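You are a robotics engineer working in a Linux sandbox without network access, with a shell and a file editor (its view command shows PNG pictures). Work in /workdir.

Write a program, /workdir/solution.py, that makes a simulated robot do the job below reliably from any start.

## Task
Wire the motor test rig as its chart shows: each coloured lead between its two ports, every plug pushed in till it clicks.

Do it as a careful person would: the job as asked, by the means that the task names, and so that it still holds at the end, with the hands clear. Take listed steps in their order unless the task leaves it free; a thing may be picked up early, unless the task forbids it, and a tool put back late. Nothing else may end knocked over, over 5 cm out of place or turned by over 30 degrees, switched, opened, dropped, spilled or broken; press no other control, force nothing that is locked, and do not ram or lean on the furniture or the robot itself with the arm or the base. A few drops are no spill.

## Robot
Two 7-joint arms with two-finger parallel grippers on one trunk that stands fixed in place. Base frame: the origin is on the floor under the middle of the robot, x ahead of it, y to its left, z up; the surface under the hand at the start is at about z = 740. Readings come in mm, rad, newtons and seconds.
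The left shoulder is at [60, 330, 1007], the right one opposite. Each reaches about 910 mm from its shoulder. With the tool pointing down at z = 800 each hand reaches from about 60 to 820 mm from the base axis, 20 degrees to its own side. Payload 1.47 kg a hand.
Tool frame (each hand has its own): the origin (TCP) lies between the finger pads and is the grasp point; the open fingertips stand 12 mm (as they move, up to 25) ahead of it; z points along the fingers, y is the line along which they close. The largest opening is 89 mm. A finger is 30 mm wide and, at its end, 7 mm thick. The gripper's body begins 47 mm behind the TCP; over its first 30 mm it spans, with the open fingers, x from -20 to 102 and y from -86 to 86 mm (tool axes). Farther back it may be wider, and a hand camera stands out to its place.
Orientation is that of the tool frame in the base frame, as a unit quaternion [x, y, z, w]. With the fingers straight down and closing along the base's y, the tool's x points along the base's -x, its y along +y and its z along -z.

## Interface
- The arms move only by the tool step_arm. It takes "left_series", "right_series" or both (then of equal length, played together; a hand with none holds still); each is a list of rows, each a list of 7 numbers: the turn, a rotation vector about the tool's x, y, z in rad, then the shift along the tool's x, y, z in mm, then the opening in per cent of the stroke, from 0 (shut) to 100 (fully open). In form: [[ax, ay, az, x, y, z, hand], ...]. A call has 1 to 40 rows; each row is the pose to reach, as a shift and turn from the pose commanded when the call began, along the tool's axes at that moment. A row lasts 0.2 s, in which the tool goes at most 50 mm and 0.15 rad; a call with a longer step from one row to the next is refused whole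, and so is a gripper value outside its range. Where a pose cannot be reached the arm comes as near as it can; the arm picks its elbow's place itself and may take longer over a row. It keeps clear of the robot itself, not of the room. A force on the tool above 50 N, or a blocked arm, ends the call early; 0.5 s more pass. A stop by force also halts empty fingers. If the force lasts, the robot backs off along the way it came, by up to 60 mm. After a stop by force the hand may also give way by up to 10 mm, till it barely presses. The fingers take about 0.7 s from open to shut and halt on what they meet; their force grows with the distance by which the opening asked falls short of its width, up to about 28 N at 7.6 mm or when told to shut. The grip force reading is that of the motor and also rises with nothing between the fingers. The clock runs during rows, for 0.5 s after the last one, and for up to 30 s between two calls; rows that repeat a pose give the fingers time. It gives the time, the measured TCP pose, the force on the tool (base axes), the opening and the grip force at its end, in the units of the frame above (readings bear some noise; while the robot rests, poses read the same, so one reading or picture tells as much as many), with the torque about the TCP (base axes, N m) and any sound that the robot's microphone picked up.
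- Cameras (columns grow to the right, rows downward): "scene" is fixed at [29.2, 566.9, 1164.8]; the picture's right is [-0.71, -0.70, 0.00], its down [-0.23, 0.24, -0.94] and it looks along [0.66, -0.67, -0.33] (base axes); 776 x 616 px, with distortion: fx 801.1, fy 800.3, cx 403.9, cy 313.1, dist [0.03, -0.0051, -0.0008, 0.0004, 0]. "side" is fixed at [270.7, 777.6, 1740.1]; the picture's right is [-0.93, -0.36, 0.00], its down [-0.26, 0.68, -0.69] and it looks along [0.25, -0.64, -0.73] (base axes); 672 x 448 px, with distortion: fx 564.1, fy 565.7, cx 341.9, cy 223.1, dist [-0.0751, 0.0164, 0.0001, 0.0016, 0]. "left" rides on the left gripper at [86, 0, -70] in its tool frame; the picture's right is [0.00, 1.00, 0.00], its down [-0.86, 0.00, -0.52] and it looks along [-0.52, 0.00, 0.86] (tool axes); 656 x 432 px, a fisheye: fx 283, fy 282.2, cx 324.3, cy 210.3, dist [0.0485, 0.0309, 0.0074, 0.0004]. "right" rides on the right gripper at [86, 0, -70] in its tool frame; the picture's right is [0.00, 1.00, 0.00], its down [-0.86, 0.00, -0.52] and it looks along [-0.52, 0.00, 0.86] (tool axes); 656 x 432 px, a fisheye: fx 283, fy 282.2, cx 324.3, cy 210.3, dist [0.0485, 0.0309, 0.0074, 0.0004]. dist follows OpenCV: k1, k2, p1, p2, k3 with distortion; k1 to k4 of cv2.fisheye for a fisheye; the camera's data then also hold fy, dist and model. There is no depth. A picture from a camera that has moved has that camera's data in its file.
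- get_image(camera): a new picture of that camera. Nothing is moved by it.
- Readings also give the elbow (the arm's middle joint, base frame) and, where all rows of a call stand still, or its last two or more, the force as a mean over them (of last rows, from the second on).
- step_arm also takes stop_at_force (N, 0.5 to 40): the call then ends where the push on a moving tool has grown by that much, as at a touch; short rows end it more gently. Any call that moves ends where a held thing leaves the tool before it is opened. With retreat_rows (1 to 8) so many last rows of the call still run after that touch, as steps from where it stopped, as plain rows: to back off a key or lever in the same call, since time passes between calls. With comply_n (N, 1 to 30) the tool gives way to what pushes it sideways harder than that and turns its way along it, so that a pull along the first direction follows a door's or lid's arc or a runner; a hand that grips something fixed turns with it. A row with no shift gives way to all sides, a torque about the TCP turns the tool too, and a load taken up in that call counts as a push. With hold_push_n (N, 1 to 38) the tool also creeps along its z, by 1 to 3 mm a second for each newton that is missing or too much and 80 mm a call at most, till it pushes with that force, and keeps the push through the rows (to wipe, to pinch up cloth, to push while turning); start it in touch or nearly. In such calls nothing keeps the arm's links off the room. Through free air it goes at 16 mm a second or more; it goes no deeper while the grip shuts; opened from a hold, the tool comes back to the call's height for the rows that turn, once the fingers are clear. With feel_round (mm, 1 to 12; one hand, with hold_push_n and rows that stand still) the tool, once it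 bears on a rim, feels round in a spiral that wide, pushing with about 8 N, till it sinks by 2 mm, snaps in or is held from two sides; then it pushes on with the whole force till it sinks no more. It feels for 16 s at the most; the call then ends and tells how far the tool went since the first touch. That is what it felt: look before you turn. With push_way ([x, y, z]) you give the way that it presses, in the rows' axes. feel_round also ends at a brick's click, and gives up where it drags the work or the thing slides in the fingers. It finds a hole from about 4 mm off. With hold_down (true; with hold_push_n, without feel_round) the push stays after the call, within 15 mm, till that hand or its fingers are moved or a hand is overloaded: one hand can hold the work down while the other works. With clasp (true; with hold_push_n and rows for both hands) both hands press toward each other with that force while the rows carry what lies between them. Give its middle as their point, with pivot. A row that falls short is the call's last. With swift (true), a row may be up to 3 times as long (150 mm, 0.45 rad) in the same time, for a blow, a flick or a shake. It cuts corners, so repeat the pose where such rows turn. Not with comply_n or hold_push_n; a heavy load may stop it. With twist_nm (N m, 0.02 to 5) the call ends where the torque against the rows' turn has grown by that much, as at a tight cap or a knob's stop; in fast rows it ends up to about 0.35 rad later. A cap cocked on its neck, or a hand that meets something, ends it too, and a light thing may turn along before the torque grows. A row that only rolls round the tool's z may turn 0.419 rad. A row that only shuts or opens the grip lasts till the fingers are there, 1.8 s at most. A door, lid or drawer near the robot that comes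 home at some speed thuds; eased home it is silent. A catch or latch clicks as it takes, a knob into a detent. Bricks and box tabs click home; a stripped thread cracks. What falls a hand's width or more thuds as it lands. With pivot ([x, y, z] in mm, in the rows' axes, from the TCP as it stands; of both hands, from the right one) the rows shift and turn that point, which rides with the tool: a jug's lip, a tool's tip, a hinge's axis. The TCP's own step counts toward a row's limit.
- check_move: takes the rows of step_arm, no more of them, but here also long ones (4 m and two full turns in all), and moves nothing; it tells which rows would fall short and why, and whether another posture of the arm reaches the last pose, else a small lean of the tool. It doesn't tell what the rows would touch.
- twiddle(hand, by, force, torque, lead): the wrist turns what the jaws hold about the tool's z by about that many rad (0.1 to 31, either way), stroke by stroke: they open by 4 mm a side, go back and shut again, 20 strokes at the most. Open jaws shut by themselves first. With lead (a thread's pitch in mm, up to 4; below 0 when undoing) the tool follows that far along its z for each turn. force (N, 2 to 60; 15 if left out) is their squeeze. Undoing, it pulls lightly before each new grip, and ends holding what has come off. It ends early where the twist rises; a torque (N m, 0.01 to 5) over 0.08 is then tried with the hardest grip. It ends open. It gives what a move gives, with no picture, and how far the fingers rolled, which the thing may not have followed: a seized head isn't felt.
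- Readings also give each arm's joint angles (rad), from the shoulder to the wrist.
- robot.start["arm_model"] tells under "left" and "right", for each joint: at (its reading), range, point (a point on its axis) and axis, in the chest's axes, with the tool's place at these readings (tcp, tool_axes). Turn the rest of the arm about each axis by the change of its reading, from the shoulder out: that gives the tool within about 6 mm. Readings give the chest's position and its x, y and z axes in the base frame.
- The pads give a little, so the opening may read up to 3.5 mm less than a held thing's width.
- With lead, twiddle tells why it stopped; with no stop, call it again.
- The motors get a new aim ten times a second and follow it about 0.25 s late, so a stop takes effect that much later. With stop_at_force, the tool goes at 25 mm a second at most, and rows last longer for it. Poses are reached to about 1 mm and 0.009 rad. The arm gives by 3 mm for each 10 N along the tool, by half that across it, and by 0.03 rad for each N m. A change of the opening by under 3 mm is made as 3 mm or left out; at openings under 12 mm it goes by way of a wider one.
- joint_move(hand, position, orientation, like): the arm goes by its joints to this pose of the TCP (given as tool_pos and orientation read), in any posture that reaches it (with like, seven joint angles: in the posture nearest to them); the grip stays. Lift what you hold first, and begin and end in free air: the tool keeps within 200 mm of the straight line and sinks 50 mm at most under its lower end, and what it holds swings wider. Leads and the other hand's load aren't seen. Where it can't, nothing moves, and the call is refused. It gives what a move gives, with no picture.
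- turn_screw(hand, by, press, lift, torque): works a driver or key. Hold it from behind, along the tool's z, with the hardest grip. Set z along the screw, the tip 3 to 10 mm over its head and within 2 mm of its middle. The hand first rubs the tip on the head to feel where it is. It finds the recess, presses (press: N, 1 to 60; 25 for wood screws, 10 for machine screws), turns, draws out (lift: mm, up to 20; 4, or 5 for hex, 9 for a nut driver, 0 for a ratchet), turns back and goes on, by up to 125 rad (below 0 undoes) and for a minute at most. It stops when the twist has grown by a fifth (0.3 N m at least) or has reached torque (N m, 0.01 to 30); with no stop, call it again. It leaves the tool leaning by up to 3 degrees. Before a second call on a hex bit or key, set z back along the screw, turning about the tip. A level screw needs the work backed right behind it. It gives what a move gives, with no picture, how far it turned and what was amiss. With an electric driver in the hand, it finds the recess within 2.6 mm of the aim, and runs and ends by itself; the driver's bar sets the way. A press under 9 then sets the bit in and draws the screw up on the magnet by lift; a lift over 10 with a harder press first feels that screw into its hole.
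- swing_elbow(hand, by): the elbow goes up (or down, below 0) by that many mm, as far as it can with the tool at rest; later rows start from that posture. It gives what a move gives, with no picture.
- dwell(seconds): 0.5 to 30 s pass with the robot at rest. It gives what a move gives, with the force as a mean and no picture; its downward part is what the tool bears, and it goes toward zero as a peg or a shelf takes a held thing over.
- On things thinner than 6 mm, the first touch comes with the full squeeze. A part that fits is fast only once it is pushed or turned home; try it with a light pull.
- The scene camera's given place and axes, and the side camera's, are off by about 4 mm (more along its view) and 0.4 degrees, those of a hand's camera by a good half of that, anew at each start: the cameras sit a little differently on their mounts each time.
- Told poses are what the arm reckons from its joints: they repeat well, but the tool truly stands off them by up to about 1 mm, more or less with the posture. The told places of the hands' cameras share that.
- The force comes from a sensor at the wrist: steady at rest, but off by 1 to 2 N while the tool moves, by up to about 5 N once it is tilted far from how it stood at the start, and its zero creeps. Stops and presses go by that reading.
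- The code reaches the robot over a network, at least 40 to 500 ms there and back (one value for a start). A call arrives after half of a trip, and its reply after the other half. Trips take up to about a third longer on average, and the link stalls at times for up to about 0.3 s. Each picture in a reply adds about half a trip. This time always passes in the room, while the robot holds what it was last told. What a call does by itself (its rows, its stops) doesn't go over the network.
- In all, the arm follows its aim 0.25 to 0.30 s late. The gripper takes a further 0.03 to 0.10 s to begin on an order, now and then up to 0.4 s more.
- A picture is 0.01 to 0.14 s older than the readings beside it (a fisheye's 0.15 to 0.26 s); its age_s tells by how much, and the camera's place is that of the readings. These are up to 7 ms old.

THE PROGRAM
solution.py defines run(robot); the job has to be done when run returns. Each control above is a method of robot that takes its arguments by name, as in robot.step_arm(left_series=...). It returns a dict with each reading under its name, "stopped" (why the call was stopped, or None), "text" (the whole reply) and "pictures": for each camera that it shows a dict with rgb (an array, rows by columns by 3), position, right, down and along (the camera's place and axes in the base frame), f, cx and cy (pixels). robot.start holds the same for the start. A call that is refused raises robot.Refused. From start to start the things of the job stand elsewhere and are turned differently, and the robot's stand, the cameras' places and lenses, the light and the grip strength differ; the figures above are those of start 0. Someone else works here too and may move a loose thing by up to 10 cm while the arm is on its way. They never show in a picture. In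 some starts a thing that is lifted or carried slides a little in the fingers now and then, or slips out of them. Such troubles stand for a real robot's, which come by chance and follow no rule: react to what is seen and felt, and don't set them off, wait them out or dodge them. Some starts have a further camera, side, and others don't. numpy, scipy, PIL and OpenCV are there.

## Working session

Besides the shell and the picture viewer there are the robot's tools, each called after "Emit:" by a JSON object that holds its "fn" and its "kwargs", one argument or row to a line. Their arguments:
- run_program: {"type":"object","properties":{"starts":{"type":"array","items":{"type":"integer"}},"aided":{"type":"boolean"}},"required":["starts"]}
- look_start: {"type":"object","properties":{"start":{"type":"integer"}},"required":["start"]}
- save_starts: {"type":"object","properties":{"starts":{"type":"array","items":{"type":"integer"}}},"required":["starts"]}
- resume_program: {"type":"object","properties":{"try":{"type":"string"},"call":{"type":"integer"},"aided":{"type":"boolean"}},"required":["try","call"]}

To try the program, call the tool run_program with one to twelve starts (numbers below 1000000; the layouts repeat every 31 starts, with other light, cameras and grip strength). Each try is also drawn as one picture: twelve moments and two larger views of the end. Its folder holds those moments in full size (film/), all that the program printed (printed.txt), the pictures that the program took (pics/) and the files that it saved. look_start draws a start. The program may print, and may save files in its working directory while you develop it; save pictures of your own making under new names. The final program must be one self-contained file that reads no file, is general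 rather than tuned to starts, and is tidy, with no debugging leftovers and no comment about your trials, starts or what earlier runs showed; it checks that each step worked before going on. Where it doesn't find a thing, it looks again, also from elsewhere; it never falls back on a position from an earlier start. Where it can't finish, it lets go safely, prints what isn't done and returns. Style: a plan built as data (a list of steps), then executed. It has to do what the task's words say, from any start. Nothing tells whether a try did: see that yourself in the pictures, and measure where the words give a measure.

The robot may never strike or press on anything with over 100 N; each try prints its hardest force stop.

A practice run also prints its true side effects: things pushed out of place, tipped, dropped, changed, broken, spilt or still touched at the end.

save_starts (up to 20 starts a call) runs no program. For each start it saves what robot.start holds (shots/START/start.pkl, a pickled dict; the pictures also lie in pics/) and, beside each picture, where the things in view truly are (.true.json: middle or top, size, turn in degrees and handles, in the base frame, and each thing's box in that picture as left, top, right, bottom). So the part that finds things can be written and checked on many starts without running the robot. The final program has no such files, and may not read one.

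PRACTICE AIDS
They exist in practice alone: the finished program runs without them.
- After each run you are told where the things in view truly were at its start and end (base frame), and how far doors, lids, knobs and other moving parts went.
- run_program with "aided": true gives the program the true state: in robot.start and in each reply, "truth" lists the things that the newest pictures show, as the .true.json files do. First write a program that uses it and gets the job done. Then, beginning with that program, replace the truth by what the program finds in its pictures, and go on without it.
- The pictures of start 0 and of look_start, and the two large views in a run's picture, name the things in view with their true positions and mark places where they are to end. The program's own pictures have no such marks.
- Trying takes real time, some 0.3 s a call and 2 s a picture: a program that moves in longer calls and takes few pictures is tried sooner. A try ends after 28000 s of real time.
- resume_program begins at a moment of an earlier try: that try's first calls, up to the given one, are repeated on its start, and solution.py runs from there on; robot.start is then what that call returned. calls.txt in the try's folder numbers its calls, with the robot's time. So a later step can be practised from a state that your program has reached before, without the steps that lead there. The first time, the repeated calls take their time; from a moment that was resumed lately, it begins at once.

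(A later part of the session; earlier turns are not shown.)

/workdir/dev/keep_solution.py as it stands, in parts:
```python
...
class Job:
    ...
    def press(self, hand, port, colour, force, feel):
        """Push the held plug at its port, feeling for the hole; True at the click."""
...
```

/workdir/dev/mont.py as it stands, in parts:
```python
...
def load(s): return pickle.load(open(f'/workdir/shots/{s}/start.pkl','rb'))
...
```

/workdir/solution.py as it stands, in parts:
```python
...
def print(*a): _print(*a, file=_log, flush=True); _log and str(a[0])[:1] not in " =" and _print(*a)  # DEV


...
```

```bash
cd /workdir/dev; cat x2.py; awk '$2>172 && $2<200' ../runs/017_start21/calls.txt; grep -n "holes" ../runs/017_start21/log.txt; sed -n 1,60p ../runs/016_start19/log.txt | cut -c1-200
```

```text
import pickle
def dump(hands):
    pickle.dump({h.side:(h.camera.axes,h.camera.told,h.camera.place,h.shots) for h in hands},open('shots.pkl','wb'))
def tr(h,colour,near):
    T=h.truth or []
    if isinstance(T,dict): T=T.get('things',[])
    return [(t['centre'],t['yaw']+90,t['tilt'],t['foot_top_z']) for t in T if t['name']==colour+' plug']
def run(robot):
    np.set_printoptions(precision=2,suppress=True,linewidth=170)
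    L,R=hands=Hand(robot,'left'),Hand(robot,'right')
    try: work(robot,L,R,hands)
    finally: dump(hands)
def work(robot,L,R,hands):
    for h in hands: h.camera.calibrate([robot.start['pictures'][h.side]])
    rough=find_boxes([View(h.camera,robot.start['pictures'][h.side],h.width) for h in hands]); print(rough)
    R.chain.wall=rough.point(along=WALL_ALONG)[1]
    R.park=(np.array([500,R.chain.wall+195,950]),grip_rotation(0)); L.park=(np.array([500,330,950.]),grip_rotation(0))
    R.fly(R.facing_rig(R.park[0],0))
    for h,al in ((L,(50,180)),(R,(284,414))):
        pics=[]
        for a in al:
            h.fly(h.facing_rig(rough.point(-85,a,95),28)); pics.append(h.picture())
        h.fly(h.facing_rig(rough.point(-85,232-h.chain.outward*50,170),48)); pics.append(h.picture())
        for a in al[::-1]:
            h.fly((rough.point(-165,a,150),grip_rotation(0,20))); pics.append(h.picture())
        h.camera.calibrate(pics); print(h.camera.place)
        V=[View(h.camera,p,h.width) for p in pics]
        h.rig=find_ports(V[:2],rough); h.rig.origin[2]=778
        h.V=V
        h.fly(h.park)
    plugs={c:sorted(find_plugs(L.V[3:]+R.V[3:],rough,c)[:2],key=lambda p:-p.place[1]) for c in COLOURS}
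    for c in COLOURS: print([str(p) for p in plugs[c]])
    for h,c,k,port,mode in ((R,'blue',1,8,0),(R,'blue',0,7,1),(R,'white',1,9,2),(L,'white',0,5,0),(L,'yellow',0,0,1),(L,'yellow',1,1,2)):
        print('==',c,port,mode)
        o=R if h is L else L
        if np.linalg.norm(o.pos-o.park[0])>10: o.fly(o.park)
        p=plugs[c][k]
        rot=grip_rotation(0)
        h.fly((np.r_[p.place[:2]-rot.apply(h.camera.place)[:2],835],rot))
        h.move(opening=60)
        v=h.view()
        f=find_plugs([v],rough,c,p.place)
        print([str(q) for q in f], tr(h,c,p))
        if not f: continue
        p=min(f,key=lambda q:np.linalg.norm(q.place-p.place))
        rot=grip_rotation(p.yaw)
        g=p.point(-7.5); g[2]=767.5
        h.move((g+[0,0,55],rot),opening=22)
        h.move((g+[0,0,16],rot),rest=1)
        h.move((g+[0,0,4],rot),step=4,stop_at_force=3) and h.move((g+[0,0,-1.5],rot),step=1,stop_at_force=3)
        h.move(opening=0,rest=2)
        h.view(); print(tr(h,c,p))
        z=h.pos[2]
        rot0=grip_rotation(h.rig.yaw)
        tip=7.5+14+PIN_LENGTH[c]
        pre=h.rig.point(-tip-6,PORT_ALONG[port],0); pre[2]=z+32
        h.move((h.aim[0]+[0,0,15],rot),step=8)
        h.move((np.r_[h.aim[0][:2],850],rot),(np.r_[pre[0]-10,pre[1],850],rot0),(pre,rot0),step=20,rest=2)
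        h.view(); print(pre,tr(h,c,p))
        fw=heading(h.rig.yaw)[0]
        way=rot0.inv().apply(fw).tolist()
        pivot=rot0.inv().apply(fw*tip+[0,0,746-z]).tolist()
        if mode==0:
            h.move(rest=15,hold_push_n=30,feel_round=4,push_way=way,pivot=pivot)
        elif mode==1:
            h.move(rest=15,hold_push_n=30,feel_round=4,push_way=way)
        else:
            h.move((pre+fw*(6+PIN_LENGTH[c]+8),rot0),step=1.5,stop_at_force=33)
        print(h.rot.as_euler('ZXY',degrees=True))
        h.view(); print(tr(h,c,p))
        h.move(opening=24,rest=1)
        h.move((h.aim[0]+[-3,0,55],h.aim[1]),step=15)
        h.move((h.rig.point(-88,PORT_ALONG[port],80),rot0),opening=60)
        h.view(); print(tr(h,c,p))
112 174.2 s step_arm
113 175.4 s step_arm
114 175.8 s get_image
115 178.0 s step_arm
116 180.1 s step_arm
117 180.5 s get_image
118 182.5 s step_arm
119 184.6 s step_arm
120 186.6 s step_arm
121 188.7 s step_arm
122 190.7 s step_arm
123 192.8 s step_arm
124 194.9 s step_arm
125 197.2 s step_arm
126 199.2 s step_arm
11:  holes [ 0.4  0.2  0.2  0.2  0.1  0.2  0.2  0.  -0.  -0. ] [708.4 204.6 778. ] 0.31
19:  holes [-0.  -0.   0.1  0.2  0.2  0.2  0.2  0.1  0.3  0.5] [708.4 205.6 778. ] -0.11sed: can't read ../runs/016_start19/log.txt: No such file or directory
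```

```bash
cd /workdir; cp solution.py dev/keep_017.py; cat > dev/x3.py <<'EOF'
import numpy as np
from scipy.spatial.transform import Rotation
np.set_printoptions(precision=2,suppress=True,linewidth=200)
class H:
    def __init__(s,robot,side):
        s.robot,s.side=robot,side; s.read(robot.start); s.aim=s.pos.copy(); s.arot=s.rot; s.open=0
    def read(s,r):
        s.r=r;s.pos=np.array(r[s.side+'_tool_pos']);s.rot=Rotation.from_quat(r[s.side+'_orientation'])
        s.F=np.array(r[s.side+'_contact_force']);s.T=np.array(r[s.side+'_ft_torque'])
    def go(s,d,rest=2,turn=(0,0,0),**o):
        back=s.arot.inv(); row=[*back.apply(turn).tolist(),*back.apply(d).tolist(),s.open]
        s.read(s.robot.step_arm(**{s.side+'_series':[row]*(1+rest)},**o))
        s.aim=s.aim+d; s.arot=Rotation.from_rotvec(turn)*s.arot
        r=s.r
        print('t%.1f'%r['t'],'cmd',s.aim,'pos',s.pos,'lag',s.aim-s.pos,'rot',np.degrees((s.rot*s.arot.inv()).as_rotvec()),'F',s.F,'T',s.T,'w',r[s.side+'_grip_width'],'g',r[s.side+'_grasp_force'],r.get('heard') or '',r['stopped'] or '')
def run(robot):
    h=H(robot,'right')
    print([k for k in robot.start])
    h.go(np.zeros(3))
    F0=h.F.copy()
    h.go(np.array([6.,0,0]))
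    for k in range(22):
        e=h.F-F0
        d=np.array([1.0,0.2*e[1],0.2*e[2]])
        h.go(d)
        if h.r.get('heard') or h.F[0]<-42: break
    print(h.r['text'])
EOF
cp dev/x3.py solution.py
```

```text
(no output)
```

Emit:
{"fn": "resume_program", "kwargs": {
  "try": "017_start21",
  "call": 118,
  "aided": true
}}

```text
start 21: the program ran to its end; ended at 210 s after 22 calls; force stops 0; side effects: rig black lead b is still touched; picture: runs/018_start21/film.png
truly, at the start (base frame, mm): yellow lead middle [496.0, 110.0, 744.0]; yellow plug middle [611.0, 134.0, 746.0], turned -86.0 degrees; yellow plug middle [595.0, 81.0, 747.0], turned -85.0 degrees; red lead middle [540.0, 271.0, 743.0]; red plug middle [649.0, 279.0, 746.0], turned -101.0 degrees; red plug middle [639.0, 224.0, 746.0], turned -101.0 degrees; black lead middle [513.0, -151.0, 743.0]; black plug middle [613.0, -105.0, 746.0], turned -80.0 degrees; black plug middle [623.0, -160.0, 746.0], turned -80.0 degrees; blue lead middle [511.0, -261.0, 743.0]; blue plug middle [608.0, -204.0, 746.0], turned -74.0 degrees; blue plug middle [623.0, -258.0, 746.0], turned -74.0 degrees; white lead middle [529.0, 34.0, 744.0]; white plug middle [633.0, 3.0, 746.0], turned -118.0 degrees; white plug middle [610.0, -40.0, 746.0], turned -123.0 degrees; saddle middle [512.0, 415.0, 769.0], turned -90.0 degrees
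truly, at the end (base frame, mm): yellow lead middle [586.0, 173.0, 759.0]; yellow plug middle [692.0, 205.0, 778.0], turned -90.0 degrees; yellow plug middle [693.0, 138.0, 777.0], turned -89.0 degrees; red lead middle [540.0, 271.0, 743.0]; red plug middle [649.0, 279.0, 746.0], turned -101.0 degrees; red plug middle [639.0, 224.0, 746.0], turned -101.0 degrees; black lead middle [593.0, -29.0, 760.0]; black plug middle [691.0, 52.0, 777.0], turned -89.0 degrees; black plug middle [691.0, -111.0, 778.0], turned -90.0 degrees; blue lead middle [511.0, -261.0, 743.0]; blue plug middle [608.0, -204.0, 746.0], turned -74.0 degrees; blue plug middle [623.0, -258.0, 746.0], turned -74.0 degrees; white lead middle [574.0, 80.0, 745.0]; white plug middle [640.0, 5.0, 746.0], turned -152.0 degrees; white plug middle [607.0, -31.0, 746.0], turned -150.0 degrees; saddle middle [512.0, 415.0, 769.0], turned -90.0 degrees
  -0.5   2.4] T [-0.17  0.14 -0.08] w 12.5 g 28.3  
t200.2 cmd [ 682.3  -110.88  803.06] pos [ 675.4 -110.4  800.1] lag [ 6.9  -0.48  2.96] rot [-0.11  1.04 -0.01] F [-16.3  -1.3   3. ] T [-0.11  0.17 -0.08] w 12.5 g 27.9  
t201.4 cmd [ 683.3  -111.24  803.62] pos [ 675.6 -110.4  800.2] lag [ 7.7  -0.84  3.42] rot [-0.12  1.27  0.1 ] F [-17.2  -0.5   2.1] T [-0.11  0.17 -0.06] w 12.5 g 27.8  
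t202.7 cmd [ 684.3  -111.44  804.  ] pos [ 675.9 -110.4  800.2] lag [ 8.4  -1.04  3.8 ] rot [-0.12  1.38  0.1 ] F [-18.5  -1.2   2.6] T [-0.12  0.19 -0.08] w 12.5 g 27.5  
t203.9 cmd [ 685.3  -111.78  804.48] pos [ 676.1 -110.4  800.2] lag [ 9.2  -1.38  4.28] rot [-0.13  1.38  0.21] F [-19.5  -0.7   2.7] T [-0.11  0.19 -0.06] w 12.5 g 27.7  
t205.2 cmd [ 686.3  -112.02  804.98] pos [ 676.2 -110.6  800.4] lag [10.1  -1.42  4.58] rot [-0.02  1.5   0.34] F [-19.7   0.2   1.8] T [-0.1   0.22 -0.05] w 12.5 g 28.0  
t206.4 cmd [ 687.3  -112.08  805.3 ] pos [ 676.6 -110.6  800.4] lag [10.7  -1.48  4.9 ] rot [-0.13  1.61  0.21] F [-21.   -0.6   2.3] T [-0.09  0.25 -0.06] w 12.5 g 28.2  
t207.7 cmd [ 688.3  -112.3   805.72] pos [ 677.5 -110.5  799.9] lag [10.8  -1.8   5.82] rot [-0.13  1.73  0.21] F [-21.4  -0.7   0.9] T [-0.09  0.31 -0.06] w 12.5 g 28.0  
t209.0 cmd [ 689.3  -112.54  805.86] pos [ 677.5 -110.6  799.9] lag [11.8  -1.94  5.96] rot [-0.02  1.73  0.34] F [-22.3  -0.2   1.2] T [-0.09  0.32 -0.05] w 12.5 g 27.5  
t210.2 cmd [ 690.3  -112.68  806.06] pos [ 681.4 -110.7  800. ] lag [ 8.9  -1.98  6.06] rot [-0.15  1.61  0.44] F [-17.2   0.7  -0.4] T [-0.08  0.28  0.  ] w 12.5 g 28.0 snap 
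t: 210.2
left_tool_pos: [499.5, 330.0, 950.5]
left_orientation: [0.996, -0.002, 0.086, 0.002]
left_contact_force: [0.4, 0.3, -0.3]
left_mean force: [0.44, 0.31, -0.35]
left_ft_torque: [-0.05, 0.04, -0.02]
left_grip_width: 88.8
left_grasp_force: 0.1
left_joint angles: [0.002, -0.197, -0.003, 2.353, 0.005, 0.813, -0.01]
left_elbow: [54.2, 330.0, 1304.9]
right_tool_pos: [681.4, -110.7, 800.0]
right_orientation: [0.997, 0.001, 0.071, 0.004]
right_contact_force: [-17.2, 0.7, -0.4]
right_mean force: [-16.75, 0.55, -0.59]
right_ft_torque: [-0.08, 0.28, 0.0]
right_grip_width: 12.5
right_grasp_force: 28.0
right_joint angles: [0.229, 0.745, 0.161, 1.506, -0.232, 0.777, 0.496]
right_elbow: [289.1, -268.1, 1187.0]
right joints allow a turn about the tool's z of: [3.142, -3.84]
chest position: [-0.4, -0.0, 1007.3]
chest axes: [[1.0, 0.0, 0.0004], [0.0, 1.0, 0.0], [-0.0004, 0.0, 1.0]]
heard: snap
```

```bash
cd /workdir; cut -c1-220 runs/018_start21/printed.txt | head -30
```

```text
['stopped', 'text', 't', 'left_tool_pos', 'left_orientation', 'left_contact_force', 'left_ft_torque', 'left_grip_width', 'left_grasp_force', 'left_joint angles', 'left_elbow', 'right_tool_pos', 'right_orientation', 'righ
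t183.8 cmd [ 664.3 -110.   799.2] pos [ 664.2 -110.   799.3] lag [ 0.1  0.  -0.1] rot [0. 0. 0.] F [-0.5  0.5  0.2] T [-0.07 -0.06 -0.02] w 12.5 g 27.7  
t185.0 cmd [ 670.3 -110.   799.2] pos [ 670.1 -110.5  799.1] lag [0.2 0.5 0.1] rot [0. 0. 0.] F [-0.7  0.4 -0.3] T [-0.05 -0.1  -0.01] w 12.5 g 27.7  
t186.3 cmd [ 671.3  -110.02  799.1 ] pos [ 671.3 -110.7  799.6] lag [ 0.    0.68 -0.5 ] rot [ 0.1  -0.    0.12] F [-2.4  0.6  0.7] T [-0.03 -0.12  0.02] w 12.5 g 27.8  
t187.6 cmd [ 672.3 -110.   799.2] pos [ 671.8 -110.7  799.6] lag [ 0.5  0.7 -0.4] rot [-0.01  0.    0.11] F [-3.8  0.8  1.1] T [-0.08 -0.08  0.  ] w 12.5 g 27.8  
t188.8 cmd [ 673.3  -109.94  799.38] pos [ 671.5 -110.6  799.5] lag [ 1.8   0.66 -0.12] rot [-0.01  0.    0.11] F [-4.6  0.6  1.3] T [-0.07 -0.09  0.  ] w 12.5 g 27.9  
t190.1 cmd [ 674.3  -109.92  799.6 ] pos [ 672.2 -110.3  799.6] lag [2.1  0.38 0.  ] rot [ 0.    0.11 -0.  ] F [-5.8 -0.1  1.8] T [-0.11 -0.04 -0.03] w 12.5 g 27.7  
t191.3 cmd [ 675.3  -110.04  799.92] pos [ 672.7 -110.3  799.7] lag [2.6  0.26 0.22] rot [-0.01  0.24  0.11] F [-7.1  0.2  2.2] T [-0.11  0.01 -0.03] w 12.5 g 27.9  
t192.6 cmd [ 676.3  -110.1   800.32] pos [ 673.  -110.5  799.8] lag [3.3  0.4  0.52] rot [-0.01  0.35  0.11] F [-7.1  0.4  1.3] T [-0.09  0.03 -0.02] w 12.5 g 27.6  
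t193.8 cmd [ 677.3  -110.12  800.54] pos [ 673.5 -110.4  799.8] lag [3.8  0.28 0.74] rot [-0.01  0.47  0.11] F [-9.4  0.1  2.5] T [-0.09  0.04 -0.03] w 12.5 g 27.7  
t195.1 cmd [ 678.3 -110.2  801. ] pos [ 674.2 -110.4  800. ] lag [4.1 0.2 1. ] rot [-0.11  0.58 -0.01] F [-10.1  -0.1   3. ] T [-0.16  0.06 -0.06] w 12.5 g 27.6  
t196.4 cmd [ 679.3  -110.32  801.56] pos [ 674.3 -110.4  800.1] lag [5.   0.08 1.46] rot [-0.11  0.7  -0.01] F [-10.8  -0.2   2.3] T [-0.17  0.12 -0.06] w 12.5 g 28.1  
t197.6 cmd [ 680.3  -110.46  801.98] pos [ 674.9 -110.5  800. ] lag [5.4  0.04 1.98] rot [-0.11  0.7  -0.01] F [-13.6  -0.6   3.4] T [-0.17  0.1  -0.08] w 12.5 g 28.3  
t198.9 cmd [ 681.3  -110.68  802.62] pos [ 675.  -110.5  800.1] lag [ 6.3  -0.18  2.52] rot [-0.11  0.92 -0.01] F [-13.8  -0.5   2.4] T [-0.17  0.14 -0.08] w 12.5 g 28.3  
t200.2 cmd [ 682.3  -110.88  803.06] pos [ 675.4 -110.4  800.1] lag [ 6.9  -0.48  2.96] rot [-0.11  1.04 -0.01] F [-16.3  -1.3   3. ] T [-0.11  0.17 -0.08] w 12.5 g 27.9  
t201.4 cmd [ 683.3  -111.24  803.62] pos [ 675.6 -110.4  800.2] lag [ 7.7  -0.84  3.42] rot [-0.12  1.27  0.1 ] F [-17.2  -0.5   2.1] T [-0.11  0.17 -0.06] w 12.5 g 27.8  
t202.7 cmd [ 684.3  -111.44  804.  ] pos [ 675.9 -110.4  800.2] lag [ 8.4  -1.04  3.8 ] rot [-0.12  1.38  0.1 ] F [-18.5  -1.2   2.6] T [-0.12  0.19 -0.08] w 12.5 g 27.5  
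t203.9 cmd [ 685.3  -111.78  804.48] pos [ 676.1 -110.4  800.2] lag [ 9.2  -1.38  4.28] rot [-0.13  1.38  0.21] F [-19.5  -0.7   2.7] T [-0.11  0.19 -0.06] w 12.5 g 27.7  
t205.2 cmd [ 686.3  -112.02  804.98] pos [ 676.2 -110.6  800.4] lag [10.1  -1.42  4.58] rot [-0.02  1.5   0.34] F [-19.7   0.2   1.8] T [-0.1   0.22 -0.05] w 12.5 g 28.0  
t206.4 cmd [ 687.3  -112.08  805.3 ] pos [ 676.6 -110.6  800.4] lag [10.7  -1.48  4.9 ] rot [-0.13  1.61  0.21] F [-21.   -0.6   2.3] T [-0.09  0.25 -0.06] w 12.5 g 28.2  
t207.7 cmd [ 688.3  -112.3   805.72] pos [ 677.5 -110.5  799.9] lag [10.8  -1.8   5.82] rot [-0.13  1.73  0.21] F [-21.4  -0.7   0.9] T [-0.09  0.31 -0.06] w 12.5 g 28.0  
t209.0 cmd [ 689.3  -112.54  805.86] pos [ 677.5 -110.6  799.9] lag [11.8  -1.94  5.96] rot [-0.02  1.73  0.34] F [-22.3  -0.2   1.2] T [-0.09  0.32 -0.05] w 12.5 g 27.5  
t210.2 cmd [ 690.3  -112.68  806.06] pos [ 681.4 -110.7  800. ] lag [ 8.9  -1.98  6.06] rot [-0.15  1.61  0.44] F [-17.2   0.7  -0.4] T [-0.08  0.28  0.  ] w 12.5 g 28.0 snap 
t: 210.2
left_tool_pos: [499.5, 330.0, 950.5]
left_orientation: [0.996, -0.002, 0.086, 0.002]
left_contact_force: [0.4, 0.3, -0.3]
left_mean force: [0.44, 0.31, -0.35]
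left_ft_torque: [-0.05, 0.04, -0.02]
left_grip_width: 88.8
```

```bash
cd /workdir; python - <<'EOF'
s=open('dev/x3.py').read()
s=s[:s.index('def run(robot)')]+'''def run(robot):
    h=H(robot,'right')
    h.go(np.zeros(3))
    F0=h.F.copy(); R0=h.rot
    h.go(np.array([7.,0,0]))
    for k in range(16):
        e=h.F-F0
        dF=4.0 if k<7 else 3.0
        d=dF*np.array([0.53,-0.07,0.22])+np.array([0,0.3*e[1],0.3*e[2]])
        turn=(R0*h.rot.inv()).as_rotvec()*0.7+np.array([0,-0.0013*dF*0.7,0])
        h.go(d,turn=turn,rest=1)
        print('   R',np.degrees((h.rot*R0.inv()).as_rotvec()))
        if h.F[0]<-45 or h.pos[0]>686 or h.r['stopped']: break
'''
open('dev/x3.py','w').write(s)
EOF
cp dev/x3.py solution.py
```

```text
(no output)
```

Emit:
{"fn": "resume_program", "kwargs": {
  "try": "017_start21",
  "call": 118,
  "aided": true
}}

```text
start 21: the program ran to its end; ended at 202 s after 18 calls; force stops 0; side effects: rig black lead b is still touched; picture: runs/019_start21/film.png
truly, at the start (base frame, mm): yellow lead middle [496.0, 110.0, 744.0]; yellow plug middle [611.0, 134.0, 746.0], turned -86.0 degrees; yellow plug middle [595.0, 81.0, 747.0], turned -85.0 degrees; red lead middle [540.0, 271.0, 743.0]; red plug middle [649.0, 279.0, 746.0], turned -101.0 degrees; red plug middle [639.0, 224.0, 746.0], turned -101.0 degrees; black lead middle [513.0, -151.0, 743.0]; black plug middle [613.0, -105.0, 746.0], turned -80.0 degrees; black plug middle [623.0, -160.0, 746.0], turned -80.0 degrees; blue lead middle [511.0, -261.0, 743.0]; blue plug middle [608.0, -204.0, 746.0], turned -74.0 degrees; blue plug middle [623.0, -258.0, 746.0], turned -74.0 degrees; white lead middle [529.0, 34.0, 744.0]; white plug middle [633.0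, 3.0, 746.0], turned -118.0 degrees; white plug middle [610.0, -40.0, 746.0], turned -123.0 degrees; saddle middle [512.0, 415.0, 769.0], turned -90.0 degrees
truly, at the end (base frame, mm): yellow lead middle [586.0, 173.0, 759.0]; yellow plug middle [692.0, 205.0, 778.0], turned -90.0 degrees; yellow plug middle [693.0, 138.0, 777.0], turned -89.0 degrees; red lead middle [540.0, 271.0, 743.0]; red plug middle [649.0, 279.0, 746.0], turned -101.0 degrees; red plug middle [639.0, 224.0, 746.0], turned -101.0 degrees; black lead middle [593.0, -29.0, 760.0]; black plug middle [691.0, 52.0, 777.0], turned -89.0 degrees; black plug middle [691.0, -111.0, 778.0], turned -90.0 degrees; blue lead middle [511.0, -261.0, 743.0]; blue plug middle [608.0, -204.0, 746.0], turned -74.0 degrees; blue plug middle [623.0, -258.0, 746.0], turned -74.0 degrees; white lead middle [574.0, 80.0, 745.0]; white plug middle [640.0, 5.0, 746.0], turned -152.0 degrees; white plug middle [607.0, -31.0, 746.0], turned -150.0 degrees; saddle middle [512.0, 415.0, 769.0], turned -90.0 degrees
5 -110.4  799.1] lag [ 5.28 -0.78  2.84] rot [-0.06  0.84  0.24] F [-12.7  -0.2   0.1] T [-0.07  0.17 -0.03] w 12.5 g 28.0  
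   R [-0.11  0.   -0.01]
t190.3 cmd [ 681.9  -111.67  802.79] pos [ 674.7 -110.5  799.2] lag [ 7.2  -1.17  3.59] rot [-0.04  1.16  0.47] F [-14.6   0.3  -0.3] T [-0.09  0.24 -0.03] w 12.5 g 28.3  
   R [-0.02  0.11  0.23]
t191.4 cmd [ 684.02 -112.01  803.52] pos [ 675.4 -110.3  799. ] lag [ 8.62 -1.71  4.52] rot [-0.26  1.22  0.38] F [-17.3  -0.1  -0.3] T [-0.04  0.33 -0.03] w 12.5 g 28.0  
   R [-0.23 -0.11 -0.02]
t192.4 cmd [ 686.14 -112.47  804.25] pos [ 675.7 -110.3  799.1] lag [10.44 -2.17  5.15] rot [-0.42  1.46  0.37] F [-20.2  -0.4   1. ] T [-0.06  0.35 -0.04] w 12.5 g 27.9  
   R [-0.23  0.   -0.02]
t193.5 cmd [ 687.73 -112.95  805.15] pos [ 676.1 -110.5  799.4] lag [11.63 -2.45  5.75] rot [-0.26  1.85  0.62] F [-22.2  -0.6   1. ] T [-0.05  0.35 -0.05] w 12.5 g 27.7  
   R [0.1  0.24 0.24]
t194.7 cmd [ 689.32 -113.49  806.05] pos [ 679.7 -110.6  799.2] lag [ 9.62 -2.89  6.85] rot [0.05 1.71 0.58] F [-16.4   1.1  -2.5] T [-0.04  0.34  0.  ] w 12.5 g 27.5 snap 
   R [ 0.34 -0.23  0.03]
t195.7 cmd [ 690.91 -113.52  805.9 ] pos [ 680.2 -110.6  799.3] lag [10.71 -2.92  6.6 ] rot [0.29 1.82 0.59] F [-18.2   0.5  -1.8] T [0.01 0.41 0.02] w 12.5 g 27.8  
   R [ 0.34 -0.12  0.03]
t196.8 cmd [ 692.5  -113.73  805.96] pos [ 680.2 -110.3  799.3] lag [12.3  -3.43  6.66] rot [0.07 1.9  0.68] F [-22.4   0.6  -0.5] T [-0.03  0.43  0.01] w 12.5 g 27.9  
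   R [-0.12 -0.11  0.1 ]
t197.8 cmd [ 694.09 -113.91  806.41] pos [ 680.6 -110.3  799.5] lag [13.49 -3.61  6.91] rot [-0.02  2.09  0.75] F [-25.4   0.1   0.6] T [-0.03  0.48 -0.01] w 12.5 g 27.7  
   R [-0.12  0.    0.1 ]
t198.9 cmd [ 695.68 -114.24  807.19] pos [ 681.1 -110.4  799.6] lag [14.58 -3.84  7.59] rot [-0.22  2.36  0.81] F [-26.9  -0.1   0.4] T [-0.05  0.53  0.  ] w 12.5 g 28.2  
   R [-0.24  0.12  0.09]
t200.0 cmd [ 697.27 -114.63  807.91] pos [ 681.9 -110.5  799.7] lag [15.37 -4.13  8.21] rot [-0.05  2.48  0.92] F [-28.2   0.5  -0.3] T [-0.14  0.46  0.03] w 12.5 g 28.1  
   R [ 0.1  -0.    0.12]
t201.0 cmd [ 698.86 -114.84  808.42] pos [ 683.  -110.6  799.4] lag [15.86 -4.24  9.02] rot [0.05 2.41 0.78] F [-28.3   1.   -0.7] T [-0.1   0.5   0.14] w 12.5 g 27.4  
   R [ 0.12 -0.23 -0.1 ]
t202.1 cmd [ 700.45 -114.9   808.81] pos [ 684.8 -110.4  799.6] lag [15.65 -4.5   9.21] rot [-0.23  2.53  0.89] F [-29.3   0.3  -0.2] T [-0.11  0.55  0.07] w 12.5 g 28.0  
   R [-0.24 -0.11  0.1 ]
```

```bash
cd /workdir; cut -c1-220 runs/019_start21/printed.txt | paste - - - | cut -c1-10 >/dev/null; cut -c1-220 runs/019_start21/printed.txt
```

```text
t183.8 cmd [ 664.3 -110.   799.2] pos [ 664.2 -110.   799.3] lag [ 0.1  0.  -0.1] rot [0. 0. 0.] F [-0.5  0.5  0.2] T [-0.07 -0.06 -0.02] w 12.5 g 27.7  
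t185.0 cmd [ 671.3 -110.   799.2] pos [ 671.  -110.5  799. ] lag [0.3 0.5 0.2] rot [-0.01  0.    0.11] F [-1.1  0.4  0. ] T [-0.05 -0.04 -0.01] w 12.5 g 27.5  
t186.1 cmd [ 673.42 -110.31  800.02] pos [ 672.4 -110.7  799.3] lag [1.02 0.39 0.72] rot [-0.02  0.32  0.19] F [-2.9  0.6 -1.3] T [-0.04  0.03  0.  ] w 12.5 g 27.8  
   R [-0.01  0.11  0.11]
t187.1 cmd [ 675.54 -110.56  800.45] pos [ 672.8 -110.7  799.2] lag [2.74 0.14 1.25] rot [-0.15  0.5   0.38] F [-6.   0.6 -0.8] T [-0.09  0.17 -0.02] w 12.5 g 27.7  
   R [-0.13  0.    0.22]
t188.2 cmd [ 677.66 -110.81  801.03] pos [ 673.3 -110.4  799.2] lag [ 4.36 -0.41  1.83] rot [0.13 0.59 0.22] F [-9.   0.2  0.3] T [-0.1   0.17 -0.04] w 12.5 g 27.3  
   R [ 0.24 -0.12 -0.09]
t189.3 cmd [ 679.78 -111.18  801.94] pos [ 674.5 -110.4  799.1] lag [ 5.28 -0.78  2.84] rot [-0.06  0.84  0.24] F [-12.7  -0.2   0.1] T [-0.07  0.17 -0.03] w 12.5 g 28.0  
   R [-0.11  0.   -0.01]
t190.3 cmd [ 681.9  -111.67  802.79] pos [ 674.7 -110.5  799.2] lag [ 7.2  -1.17  3.59] rot [-0.04  1.16  0.47] F [-14.6   0.3  -0.3] T [-0.09  0.24 -0.03] w 12.5 g 28.3  
   R [-0.02  0.11  0.23]
t191.4 cmd [ 684.02 -112.01  803.52] pos [ 675.4 -110.3  799. ] lag [ 8.62 -1.71  4.52] rot [-0.26  1.22  0.38] F [-17.3  -0.1  -0.3] T [-0.04  0.33 -0.03] w 12.5 g 28.0  
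   R [-0.23 -0.11 -0.02]
t192.4 cmd [ 686.14 -112.47  804.25] pos [ 675.7 -110.3  799.1] lag [10.44 -2.17  5.15] rot [-0.42  1.46  0.37] F [-20.2  -0.4   1. ] T [-0.06  0.35 -0.04] w 12.5 g 27.9  
   R [-0.23  0.   -0.02]
t193.5 cmd [ 687.73 -112.95  805.15] pos [ 676.1 -110.5  799.4] lag [11.63 -2.45  5.75] rot [-0.26  1.85  0.62] F [-22.2  -0.6   1. ] T [-0.05  0.35 -0.05] w 12.5 g 27.7  
   R [0.1  0.24 0.24]
t194.7 cmd [ 689.32 -113.49  806.05] pos [ 679.7 -110.6  799.2] lag [ 9.62 -2.89  6.85] rot [0.05 1.71 0.58] F [-16.4   1.1  -2.5] T [-0.04  0.34  0.  ] w 12.5 g 27.5 snap 
   R [ 0.34 -0.23  0.03]
t195.7 cmd [ 690.91 -113.52  805.9 ] pos [ 680.2 -110.6  799.3] lag [10.71 -2.92  6.6 ] rot [0.29 1.82 0.59] F [-18.2   0.5  -1.8] T [0.01 0.41 0.02] w 12.5 g 27.8  
   R [ 0.34 -0.12  0.03]
t196.8 cmd [ 692.5  -113.73  805.96] pos [ 680.2 -110.3  799.3] lag [12.3  -3.43  6.66] rot [0.07 1.9  0.68] F [-22.4   0.6  -0.5] T [-0.03  0.43  0.01] w 12.5 g 27.9  
   R [-0.12 -0.11  0.1 ]
t197.8 cmd [ 694.09 -113.91  806.41] pos [ 680.6 -110.3  799.5] lag [13.49 -3.61  6.91] rot [-0.02  2.09  0.75] F [-25.4   0.1   0.6] T [-0.03  0.48 -0.01] w 12.5 g 27.7  
   R [-0.12  0.    0.1 ]
t198.9 cmd [ 695.68 -114.24  807.19] pos [ 681.1 -110.4  799.6] lag [14.58 -3.84  7.59] rot [-0.22  2.36  0.81] F [-26.9  -0.1   0.4] T [-0.05  0.53  0.  ] w 12.5 g 28.2  
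   R [-0.24  0.12  0.09]
t200.0 cmd [ 697.27 -114.63  807.91] pos [ 681.9 -110.5  799.7] lag [15.37 -4.13  8.21] rot [-0.05  2.48  0.92] F [-28.2   0.5  -0.3] T [-0.14  0.46  0.03] w 12.5 g 28.1  
   R [ 0.1  -0.    0.12]
t201.0 cmd [ 698.86 -114.84  808.42] pos [ 683.  -110.6  799.4] lag [15.86 -4.24  9.02] rot [0.05 2.41 0.78] F [-28.3   1.   -0.7] T [-0.1   0.5   0.14] w 12.5 g 27.4  
   R [ 0.12 -0.23 -0.1 ]
t202.1 cmd [ 700.45 -114.9   808.81] pos [ 684.8 -110.4  799.6] lag [15.65 -4.5   9.21] rot [-0.23  2.53  0.89] F [-29.3   0.3  -0.2] T [-0.11  0.55  0.07] w 12.5 g 28.0  
   R [-0.24 -0.11  0.1 ]
```

```bash
cd /workdir; ls runs/016_start19 runs/013_start21; for r in 010_start21 011_start19 012_start21 013_start21 014_start19 015_start21 016_start19; do echo "## $r"; cat runs/$r/printed.txt runs/$r/log.txt 2>/dev/null | cut -c1-190 | head -24; done
```

```text
runs/013_start21:
calls.txt
film
film.png
pics
printed.txt
solution.py

runs/016_start19:
calls.txt
film
film.png
printed.txt
solution.py
## 010_start21
start t160.5 [667.8, 137.3, 799.3] [ 1.799e+02 -1.000e-01 -1.700e+02] [0.5, 0.3, -0.3] [-0.06, 0.05, -0.02] 12.0  None
push 4 t162.3 [674.8, 137.8, 799.6] [-180.    -0.2 -170.2] [-6.1, 2.3, 2.3] [0.0, 0.1, 0.04] 12.0  None
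push 10 t164.0 [680.7, 138.9, 799.8] [-180.    -0.2 -170.2] [-5.3, 2.5, 1.8] [-0.01, 0.08, 0.03] 12.0  None
push 20 t165.7 [683.0, 138.7, 799.4] [-179.8   -0.4 -170.9] [-20.0, 5.4, 7.2] [0.04, 0.19, 0.13] 12.0  None
push 30 t167.3 [686.5, 138.6, 799.0] [-179.8   -0.6 -171.5] [-30.6, 7.2, 11.9] [0.07, 0.3, 0.15] 12.0  None
push 38 t169.0 [686.6, 138.6, 799.1] [-180.    -0.7 -171.9] [-35.9, 7.8, 13.7] [0.14, 0.44, 0.18] 12.0  None
t: 169.0
left_tool_pos: [686.6, 138.6, 799.1]
left_orientation: [0.997, 0.0, 0.071, -0.006]
left_contact_force: [-35.9, 7.8, 13.7]
left_mean force: [-37.2, 8.54, 14.29]
left_ft_torque: [0.14, 0.44, 0.18]
left_grip_width: 12.0
left_grasp_force: 27.5
left_joint angles: [0.278, 0.731, 0.04, 1.525, -0.117, 0.757, 0.387]
left_elbow: [285.1, 264.0, 1189.8]
right_tool_pos: [499.4, -296.4, 950.4]
right_orientation: [0.996, -0.002, 0.089, 0.001]
right_contact_force: [-0.3, 0.3, 0.3]
right_mean force: [-0.35, 0.27, 0.29]
right_ft_torque: [-0.04, -0.03, -0.01]
right_grip_width: 88.8
right_grasp_force: 0.0
right_joint angles: [0.072, -0.192, 0.01, 2.349, -0.019, 0.808, 0.098]
## 011_start19
start t330.2 [669.1, -111.3, 799.5] [-1.800e+02 -1.000e-01 -1.697e+02] [0.1, 0.0, -0.5] [-0.01, 0.0, -0.01] 12.4  None
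push 4 t332.4 [677.5, -110.7, 799.9] [ 180.     0.  -169.9] [-4.3, -0.6, 1.6] [0.0, 0.07, -0.02] 12.4  None
push 10 t334.4 [679.6, -110.6, 799.8] [-180.     0.  -170.2] [-9.7, -1.6, 3.8] [-0.01, 0.12, -0.05] 12.4  None
push 20 t336.4 [683.9, -110.6, 798.8] [ 180.     0.2 -170.7] [-15.8, -3.2, 4.8] [-0.08, 0.26, -0.09] 12.4  None
push 30 t338.4 [686.3, -110.6, 799.1] [ 180.     0.3 -171.5] [-29.4, -6.4, 10.1] [-0.04, 0.43, -0.13] 12.4  snap
push 38 t340.4 [686.5, -110.6, 799.3] [ 180.     0.3 -172. ] [-37.3, -8.0, 13.3] [-0.06, 0.54, -0.16] 12.4  None
t: 340.4
left_tool_pos: [499.3, 329.9, 950.5]
left_orientation: [0.996, 0.001, 0.089, -0.001]
left_contact_force: [0.6, 0.2, 0.2]
left_mean force: [0.56, 0.24, 0.02]
left_ft_torque: [-0.03, 0.1, 0.02]
left_grip_width: 88.8
left_grasp_force: 0.1
left_joint angles: [0.019, -0.197, -0.017, 2.354, -0.009, 0.808, 0.009]
left_elbow: [54.0, 330.9, 1305.2]
right_tool_pos: [686.5, -110.6, 799.3]
right_orientation: [0.998, 0.0, 0.07, 0.003]
right_contact_force: [-37.3, -8.0, 13.3]
right_mean force: [-36.4, -7.81, 12.86]
right_ft_torque: [-0.06, 0.54, -0.16]
right_grip_width: 12.4
right_grasp_force: 27.9
right_joint angles: [0.223, 0.768, 0.166, 1.471, -0.234, 0.792, 0.49]
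## 012_start21
start t709.5 [670.9, -50.9, 801.4] [ 1.798e+02 -1.000e-01 -1.701e+02] [-0.1, 1.3, 0.2] [-0.2, -0.01, -0.03] 0.0  None
push 4 t711.3 [680.7, -51.1, 801.4] [ 1.798e+02 -1.000e-01 -1.701e+02] [-0.2, 1.3, 0.1] [-0.18, -0.01, -0.03] 0.0  None
push 10 t713.0 [686.4, -51.1, 801.2] [ 1.796e+02  1.000e-01 -1.706e+02] [-9.6, -1.3, 3.3] [-0.22, 0.12, -0.05] 0.0  None
push 20 t714.7 [686.7, -51.1, 801.4] [ 179.6    0.2 -171.3] [-20.6, -4.5, 7.9] [-0.26, 0.28, -0.08] 0.0  None
push 30 t716.3 [686.9, -51.1, 801.6] [ 179.7    0.3 -171.7] [-30.6, -6.4, 11.6] [-0.29, 0.44, -0.12] 0.0  None
push 38 t718.0 [687.0, -51.1, 801.7] [ 179.7    0.4 -172.2] [-36.1, -8.0, 13.6] [-0.31, 0.53, -0.14] 0.0  None
t: 718.0
left_tool_pos: [499.0, 329.9, 950.6]
left_orientation: [0.996, 0.0, 0.089, 0.0]
left_contact_force: [0.7, 0.3, -0.3]
left_mean force: [0.67, 0.29, -0.31]
left_ft_torque: [-0.06, 0.1, -0.03]
left_grip_width: 88.8
left_grasp_force: 0.1
left_joint angles: [0.003, -0.199, -0.003, 2.356, -0.002, 0.808, 0.002]
left_elbow: [53.2, 330.0, 1304.9]
right_tool_pos: [687.0, -51.1, 801.7]
right_orientation: [0.998, -0.002, 0.068, 0.004]
right_contact_force: [-36.1, -8.0, 13.6]
right_mean force: [-36.93, -8.07, 13.93]
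right_ft_torque: [-0.31, 0.53, -0.14]
right_grip_width: 0.0
right_grasp_force: 20.6
right_joint angles: [0.557, 0.853, -0.176, 1.312, 0.087, 0.866, 0.4]
## 013_start21
start t160.5 [667.8, 137.3, 799.3] [179.9, -0.1, -170.0] [0.5, 0.3, -0.3] 12.0  None
4 t162.3 [674.8, 137.8, 799.6] [-180.0, -0.2, -170.2] [-6.1, 2.3, 2.3] 12.0  None
10 t164.2 [680.8, 138.9, 799.9] [-180.0, -0.3, -170.2] [-8.0, 2.9, 3.1] 12.0  None
zero t165.1 [680.8, 138.9, 799.9] [-180.0, -0.3, -170.2] [-7.9, 2.9, 3.0] 12.0  None
open t166.5 [680.8, 138.9, 799.9] [-180.0, -0.3, -170.2] [0.4, 0.4, -0.1] 19.2  None
back t167.8 [651.5, 137.5, 799.0] [179.6, 0.1, -170.0] [0.5, 0.4, -0.3] 19.2  None
shut t169.2 [650.8, 137.1, 800.5] [179.6, 0.1, -170.0] [-3.0, 1.1, 2.9] 0.0  None
push 22 t171.7 [651.4, 137.0, 800.4] [179.7, -0.3, -171.2] [-22.4, 4.4, 10.1] 0.0  None
push 38 t174.0 [652.1, 136.9, 800.3] [179.6, -0.5, -172.2] [-38.4, 7.1, 16.9] 0.0  None
zero t175.1 [652.2, 136.8, 800.3] [179.6, -0.5, -172.2] [-38.4, 7.0, 16.9] 0.0  None
open t177.2 [651.9, 136.5, 800.2] [179.6, -0.6, -172.4] [0.3, 0.3, -0.1] 20.0  None
## 014_start19
start t330.2 [669.1, -111.3, 799.5] [-180.0, -0.1, -169.7] [0.1, 0.0, -0.5] 12.4  None
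4 t332.4 [677.5, -110.7, 799.9] [180.0, 0.0, -169.9] [-4.3, -0.6, 1.6] 12.4  None
10 t334.6 [679.6, -110.6, 799.8] [-180.0, 0.0, -170.2] [-9.5, -1.7, 3.7] 12.4  None
zero t335.8 [679.6, -110.6, 799.7] [-180.0, 0.0, -170.2] [-9.7, -1.8, 3.8] 12.4  None
open t337.6 [679.6, -110.6, 799.7] [-180.0, 0.0, -170.2] [0.4, -0.4, -0.1] 19.2  None
back t339.2 [652.0, -111.5, 799.5] [179.9, -0.0, -170.1] [0.5, 0.0, 0.1] 19.2  None
shut t340.9 [651.6, -111.1, 799.3] [-180.0, -0.3, -169.8] [0.0, 0.4, -0.1] 7.6  None
push 22 t344.2 [654.7, -109.9, 794.3] [180.0, 0.2, -171.9] [-21.1, -1.5, 1.2] 7.6  None
push 38 t346.8 [656.7, -109.3, 792.9] [179.3, 0.9, -176.1] [-38.0, -2.9, 4.6] 7.6  None
zero t348.7 [656.8, -109.3, 792.9] [179.3, 0.9, -176.2] [-37.4, -2.7, 4.3] 7.6  None
open t350.1 [656.8, -108.9, 791.6] [179.3, 0.8, -176.4] [-34.2, -1.4, 1.5] 19.7  None
## 015_start21
start t160.5 [667.8, 137.3, 799.3] [179.9, -0.1, -170.0] [0.5, 0.3, -0.3] 12.0  None
push 4 t162.3 [674.8, 137.8, 799.6] [-180.0, -0.2, -170.2] [-6.1, 2.3, 2.3] 12.0  None
push 22 t164.2 [683.2, 138.7, 799.6] [-180.0, -0.5, -171.1] [-21.3, 5.3, 7.9] 12.0  None
push 38 t166.1 [686.6, 138.5, 799.1] [-180.0, -0.7, -171.9] [-35.9, 8.0, 13.8] 12.0  None
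open t168.2 [686.5, 138.7, 799.0] [-179.8, -0.7, -171.9] [-0.2, 0.6, -0.3] 19.2  None
zero t169.2 [686.5, 138.6, 799.0] [-179.8, -0.7, -171.9] [-0.1, 0.4, -0.3] 19.2  None
up t171.3 [687.1, 135.6, 831.5] [179.8, -0.1, -173.3] [-18.8, 0.5, -12.3] 19.2  None
## 016_start19
start t330.2 [669.1, -111.3, 799.5] [-180.0, -0.1, -169.7] [0.1, 0.0, -0.5] 12.4  None
push 4 t332.4 [677.5, -110.7, 799.9] [180.0, 0.0, -169.9] [-4.3, -0.6, 1.6] 12.4  None
push 22 t334.6 [686.0, -110.6, 798.6] [180.0, 0.1, -170.7] [-15.6, -2.8, 5.0] 12.4  snap
push 38 t336.8 [686.4, -110.6, 799.4] [180.0, 0.3, -171.9] [-38.5, -8.4, 14.8] 12.4  None
relax t339.0 [685.8, -110.7, 798.7] [-180.0, 0.0, -170.2] [-5.7, -0.3, 0.8] 12.4  None
open t341.1 [685.8, -110.8, 798.8] [180.0, 0.0, -170.4] [0.1, -0.4, 0.2] 19.2  None
zero t342.5 [685.8, -110.7, 798.8] [180.0, 0.0, -170.1] [0.4, -0.2, 0.5] 19.2  None
up t344.9 [688.1, -111.2, 849.6] [-179.9, 0.2, -169.8] [0.7, -0.5, 0.0] 19.2  None
```

```bash
cd /workdir; ls shots | tr '\n' ' '; python - <<'EOF'
import pickle
s=pickle.load(open('shots/21/start.pkl','rb'))
print([k for k in s]); print(s['text'][:1500])
EOF
```

```text
0 1 10 11 12 13 14 15 16 17 18 19 2 20 21 22 23 24 25 26 27 28 29 3 30 31 32 33 4 5 6 7 8 9 ['stopped', 'text', 't', 'left_tool_pos', 'left_orientation', 'left_contact_force', 'left_ft_torque', 'left_grip_width', 'left_grasp_force', 'left_joint angles', 'left_elbow', 'right_tool_pos', 'right_orientation', 'right_contact_force', 'right_ft_torque', 'right_grip_width', 'right_grasp_force', 'right_joint angles', 'right_elbow', 'chest position', 'chest axes', 'pictures', 'arm_model']
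t: 0.0
left_tool_pos: [410.8, 213.3, 1043.6]
left_orientation: [-0.001, 1.0, 0.0, -0.001]
left_contact_force: [0.0, 0.0, 0.0]
left_ft_torque: [0.0, 0.0, 0.0]
left_grip_width: 88.8
left_grasp_force: 0.1
left_joint angles: [0.845, -0.414, -0.433, 2.185, -0.175, 1.34, -2.655]
left_elbow: [27.0, 400.1, 1293.8]
right_tool_pos: [418.7, -196.9, 1022.8]
right_orientation: [-0.001, 1.0, 0.0, 0.0]
right_contact_force: [0.0, 0.0, 0.0]
right_ft_torque: [0.0, 0.0, 0.0]
right_grip_width: 88.8
right_grasp_force: 0.0
right_joint angles: [0.616, -0.333, -0.227, 2.208, -0.077, 1.26, -2.717]
right_elbow: [28.1, -367.1, 1301.1]
chest position: [-0.1, -0.0, 1007.3]
chest axes: [[1.0, 0.0004, 0.0], [-0.0004, 1.0, 0.0], [0.0, 0.0, 1.0]]
```

```bash
cd /workdir; python - <<'EOF'
s=open('dev/x3.py').read()
s=s[:s.index('def run(robot)')]+'''def press(h,F0,R0,limit,stop=True):
    rise=3.0; last=-(h.F-F0)[0]
    for k in range(20):
        e=h.F-F0
        if -e[0]>limit: break
        d=np.array([2.5,-0.08*rise,0.26*rise])+np.array([0,0.3*e[1],0.3*e[2]])
        turn=(R0*h.rot.inv()).as_rotvec()*0.7+np.array([0,-0.0012*rise,0])
        h.go(d,turn=turn,rest=1)
        now=-(h.F-F0)[0]; rise=np.clip(now-last,0,5); last=now
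        if h.r['stopped']: break
def relax(h,R0):
    h.go(h.pos-h.aim,turn=(R0*h.arot.inv()).as_rotvec(),rest=1)
def run(robot):
    h=H(robot,'right')
    h.go(np.zeros(3))
    F0=h.F.copy(); R0=h.rot
    h.go(np.array([7.,0,0]))
    press(h,F0,R0,17)
    relax(h,R0)
    h.open=16/.888; h.go(np.zeros(3),rest=1)
    h.go(np.array([652.5-h.aim[0],0,0]),rest=1)
    h.open=0; h.go(np.zeros(3),rest=1)
    press(h,F0,R0,39)
    relax(h,R0)
    h.open=20/.888; h.go(np.zeros(3),rest=1)
    h.go(np.array([-3,0,40.]),rest=1)
'''
open('dev/x3.py','w').write(s)
EOF
cp dev/x3.py solution.py
```

```text
(no output)
```

Emit:
{"fn": "resume_program", "kwargs": {
  "try": "017_start21",
  "call": 118,
  "aided": true
}}

```text
start 21: the program ran to its end; ended at 215 s after 27 calls; force stops 0; side effects: none; picture: runs/020_start21/film.png
truly, at the start (base frame, mm): yellow lead middle [496.0, 110.0, 744.0]; yellow plug middle [611.0, 134.0, 746.0], turned -86.0 degrees; yellow plug middle [595.0, 81.0, 747.0], turned -85.0 degrees; red lead middle [540.0, 271.0, 743.0]; red plug middle [649.0, 279.0, 746.0], turned -101.0 degrees; red plug middle [639.0, 224.0, 746.0], turned -101.0 degrees; black lead middle [513.0, -151.0, 743.0]; black plug middle [613.0, -105.0, 746.0], turned -80.0 degrees; black plug middle [623.0, -160.0, 746.0], turned -80.0 degrees; blue lead middle [511.0, -261.0, 743.0]; blue plug middle [608.0, -204.0, 746.0], turned -74.0 degrees; blue plug middle [623.0, -258.0, 746.0], turned -74.0 degrees; white lead middle [529.0, 34.0, 744.0]; white plug middle [633.0, 3.0, 746.0], turned -118.0 degrees; white plug middle [610.0, -40.0, 746.0], turned -123.0 degrees; saddle middle [512.0, 415.0, 769.0], turned -90.0 degrees
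truly, at the end (base frame, mm): yellow lead middle [586.0, 173.0, 759.0]; yellow plug middle [692.0, 205.0, 778.0], turned -90.0 degrees; yellow plug middle [693.0, 138.0, 777.0], turned -89.0 degrees; red lead middle [540.0, 271.0, 743.0]; red plug middle [649.0, 279.0, 746.0], turned -101.0 degrees; red plug middle [639.0, 224.0, 746.0], turned -101.0 degrees; black lead middle [591.0, -28.0, 758.0]; black plug middle [691.0, 52.0, 777.0], turned -89.0 degrees; black plug middle [687.0, -110.0, 776.0], turned -92.0 degrees; blue lead middle [511.0, -261.0, 743.0]; blue plug middle [608.0, -204.0, 746.0], turned -74.0 degrees; blue plug middle [623.0, -258.0, 746.0], turned -74.0 degrees; white lead middle [574.0, 80.0, 745.0]; white plug middle [640.0, 5.0, 746.0], turned -152.0 degrees; white plug middle [607.0, -31.0, 746.0], turned -150.0 degrees; saddle middle [512.0, 415.0, 769.0], turned -90.0 degrees
] pos [ 652.6 -110.3  799.3] lag [ 2.4  -0.08  0.81] rot [ 0.    0.36 -0.  ] F [-6.4  0.   1.2] T [-0.11 -0.04 -0.05] w 7.2 g 29.1  
t199.4 cmd [ 657.5  -110.93  801.71] pos [ 652.8 -110.   798.7] lag [ 4.7  -0.93  3.01] rot [-0.01  0.75  0.11] F [-10.2   0.3   0.3] T [-0.15  0.08 -0.06] w 7.2 g 27.8  
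t200.5 cmd [ 660.   -111.29  802.73] pos [ 653.8 -109.7  799.3] lag [ 6.2  -1.59  3.43] rot [-0.03  1.09  0.31] F [-12.2  -0.7   2.3] T [-0.14  0.13 -0.08] w 0.0 g 11.5  
t201.6 cmd [ 662.5  -111.81  803.88] pos [ 654.1 -109.5  799.5] lag [ 8.4  -2.31  4.38] rot [-0.05  1.55  0.58] F [-15.7   0.2   0.4] T [-0.14  0.25 -0.04] w 0.0 g 21.9  
t202.6 cmd [ 665.   -112.18  804.85] pos [ 653.9 -109.3  799.4] lag [11.1  -2.88  5.45] rot [-0.26  1.57  0.46] F [-19.9   0.3   0.9] T [-0.17  0.41 -0.08] w 0.0 g 21.9  
t203.7 cmd [ 667.5  -112.58  806.15] pos [ 654.1 -109.2  799.5] lag [13.4  -3.38  6.65] rot [-0.42  2.01  0.44] F [-25.8  -0.7   2.1] T [-0.19  0.46 -0.09] w 0.0 g 21.5  
t204.7 cmd [ 670.   -113.34  808.02] pos [ 654.3 -109.2  799.6] lag [15.7  -4.14  8.42] rot [-0.34  2.55  0.34] F [-29.3  -0.7   1.6] T [-0.2   0.62 -0.06] w 0.0 g 22.2  
t205.8 cmd [ 672.5  -113.98  809.35] pos [ 654.4 -109.2  799.7] lag [18.1  -4.78  9.65] rot [-0.52  2.96  0.82] F [-33.2  -0.6   1.6] T [-0.16  0.62 -0.07] w 0.0 g 22.1  
t206.8 cmd [ 675.   -114.62  810.78] pos [ 654.4 -109.   799.8] lag [20.6  -5.62 10.98] rot [-0.58  3.4   0.79] F [-37.9  -0.7   2.6] T [-0.16  0.66 -0.07] w 0.0 g 21.8  
t207.9 cmd [ 677.5  -115.36  812.73] pos [ 654.3 -109.   799.7] lag [23.2  -6.36 13.03] rot [-0.56  3.42  0.87] F [-38.5   0.    2.6] T [-0.1   0.71 -0.04] w 0.0 g 22.0  
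t209.0 cmd [ 680.   -115.56  813.6 ] pos [ 654.4 -109.   799.7] lag [25.6  -6.56 13.9 ] rot [-0.57  3.42  1.07] F [-39.3   0.1   3.7] T [-0.1   0.69 -0.05] w 0.0 g 21.3  
t210.0 cmd [ 682.5  -115.74  814.86] pos [ 654.6 -109.   799.7] lag [27.9  -6.74 15.16] rot [-0.34  3.74  1.14] F [-41.5   0.3   5.6] T [-0.11  0.7  -0.03] w 0.0 g 21.7  
t211.1 cmd [ 654.6 -109.   799.7] pos [ 653.9 -109.3  800.7] lag [ 0.7  0.3 -1. ] rot [-0.12 -0.11  0.1 ] F [-4.4 -0.6  2.5] T [-0.13 -0.03 -0.03] w 0.0 g 22.0  
t212.8 cmd [ 654.6 -109.   799.7] pos [ 653.8 -109.3  800.8] lag [ 0.8  0.3 -1.1] rot [-0.02 -0.23  0.23] F [-0.7  0.7  0. ] T [-0.11 -0.1  -0.03] w 20.0 g 0.1  
t214.6 cmd [ 651.6 -109.   839.7] pos [ 651.6 -109.6  840. ] lag [ 0.   0.6 -0.3] rot [-0.02 -0.23  0.23] F [-0.4  0.4  0.3] T [-0.06 -0.05 -0.01] w 20.0 g 0.0
```

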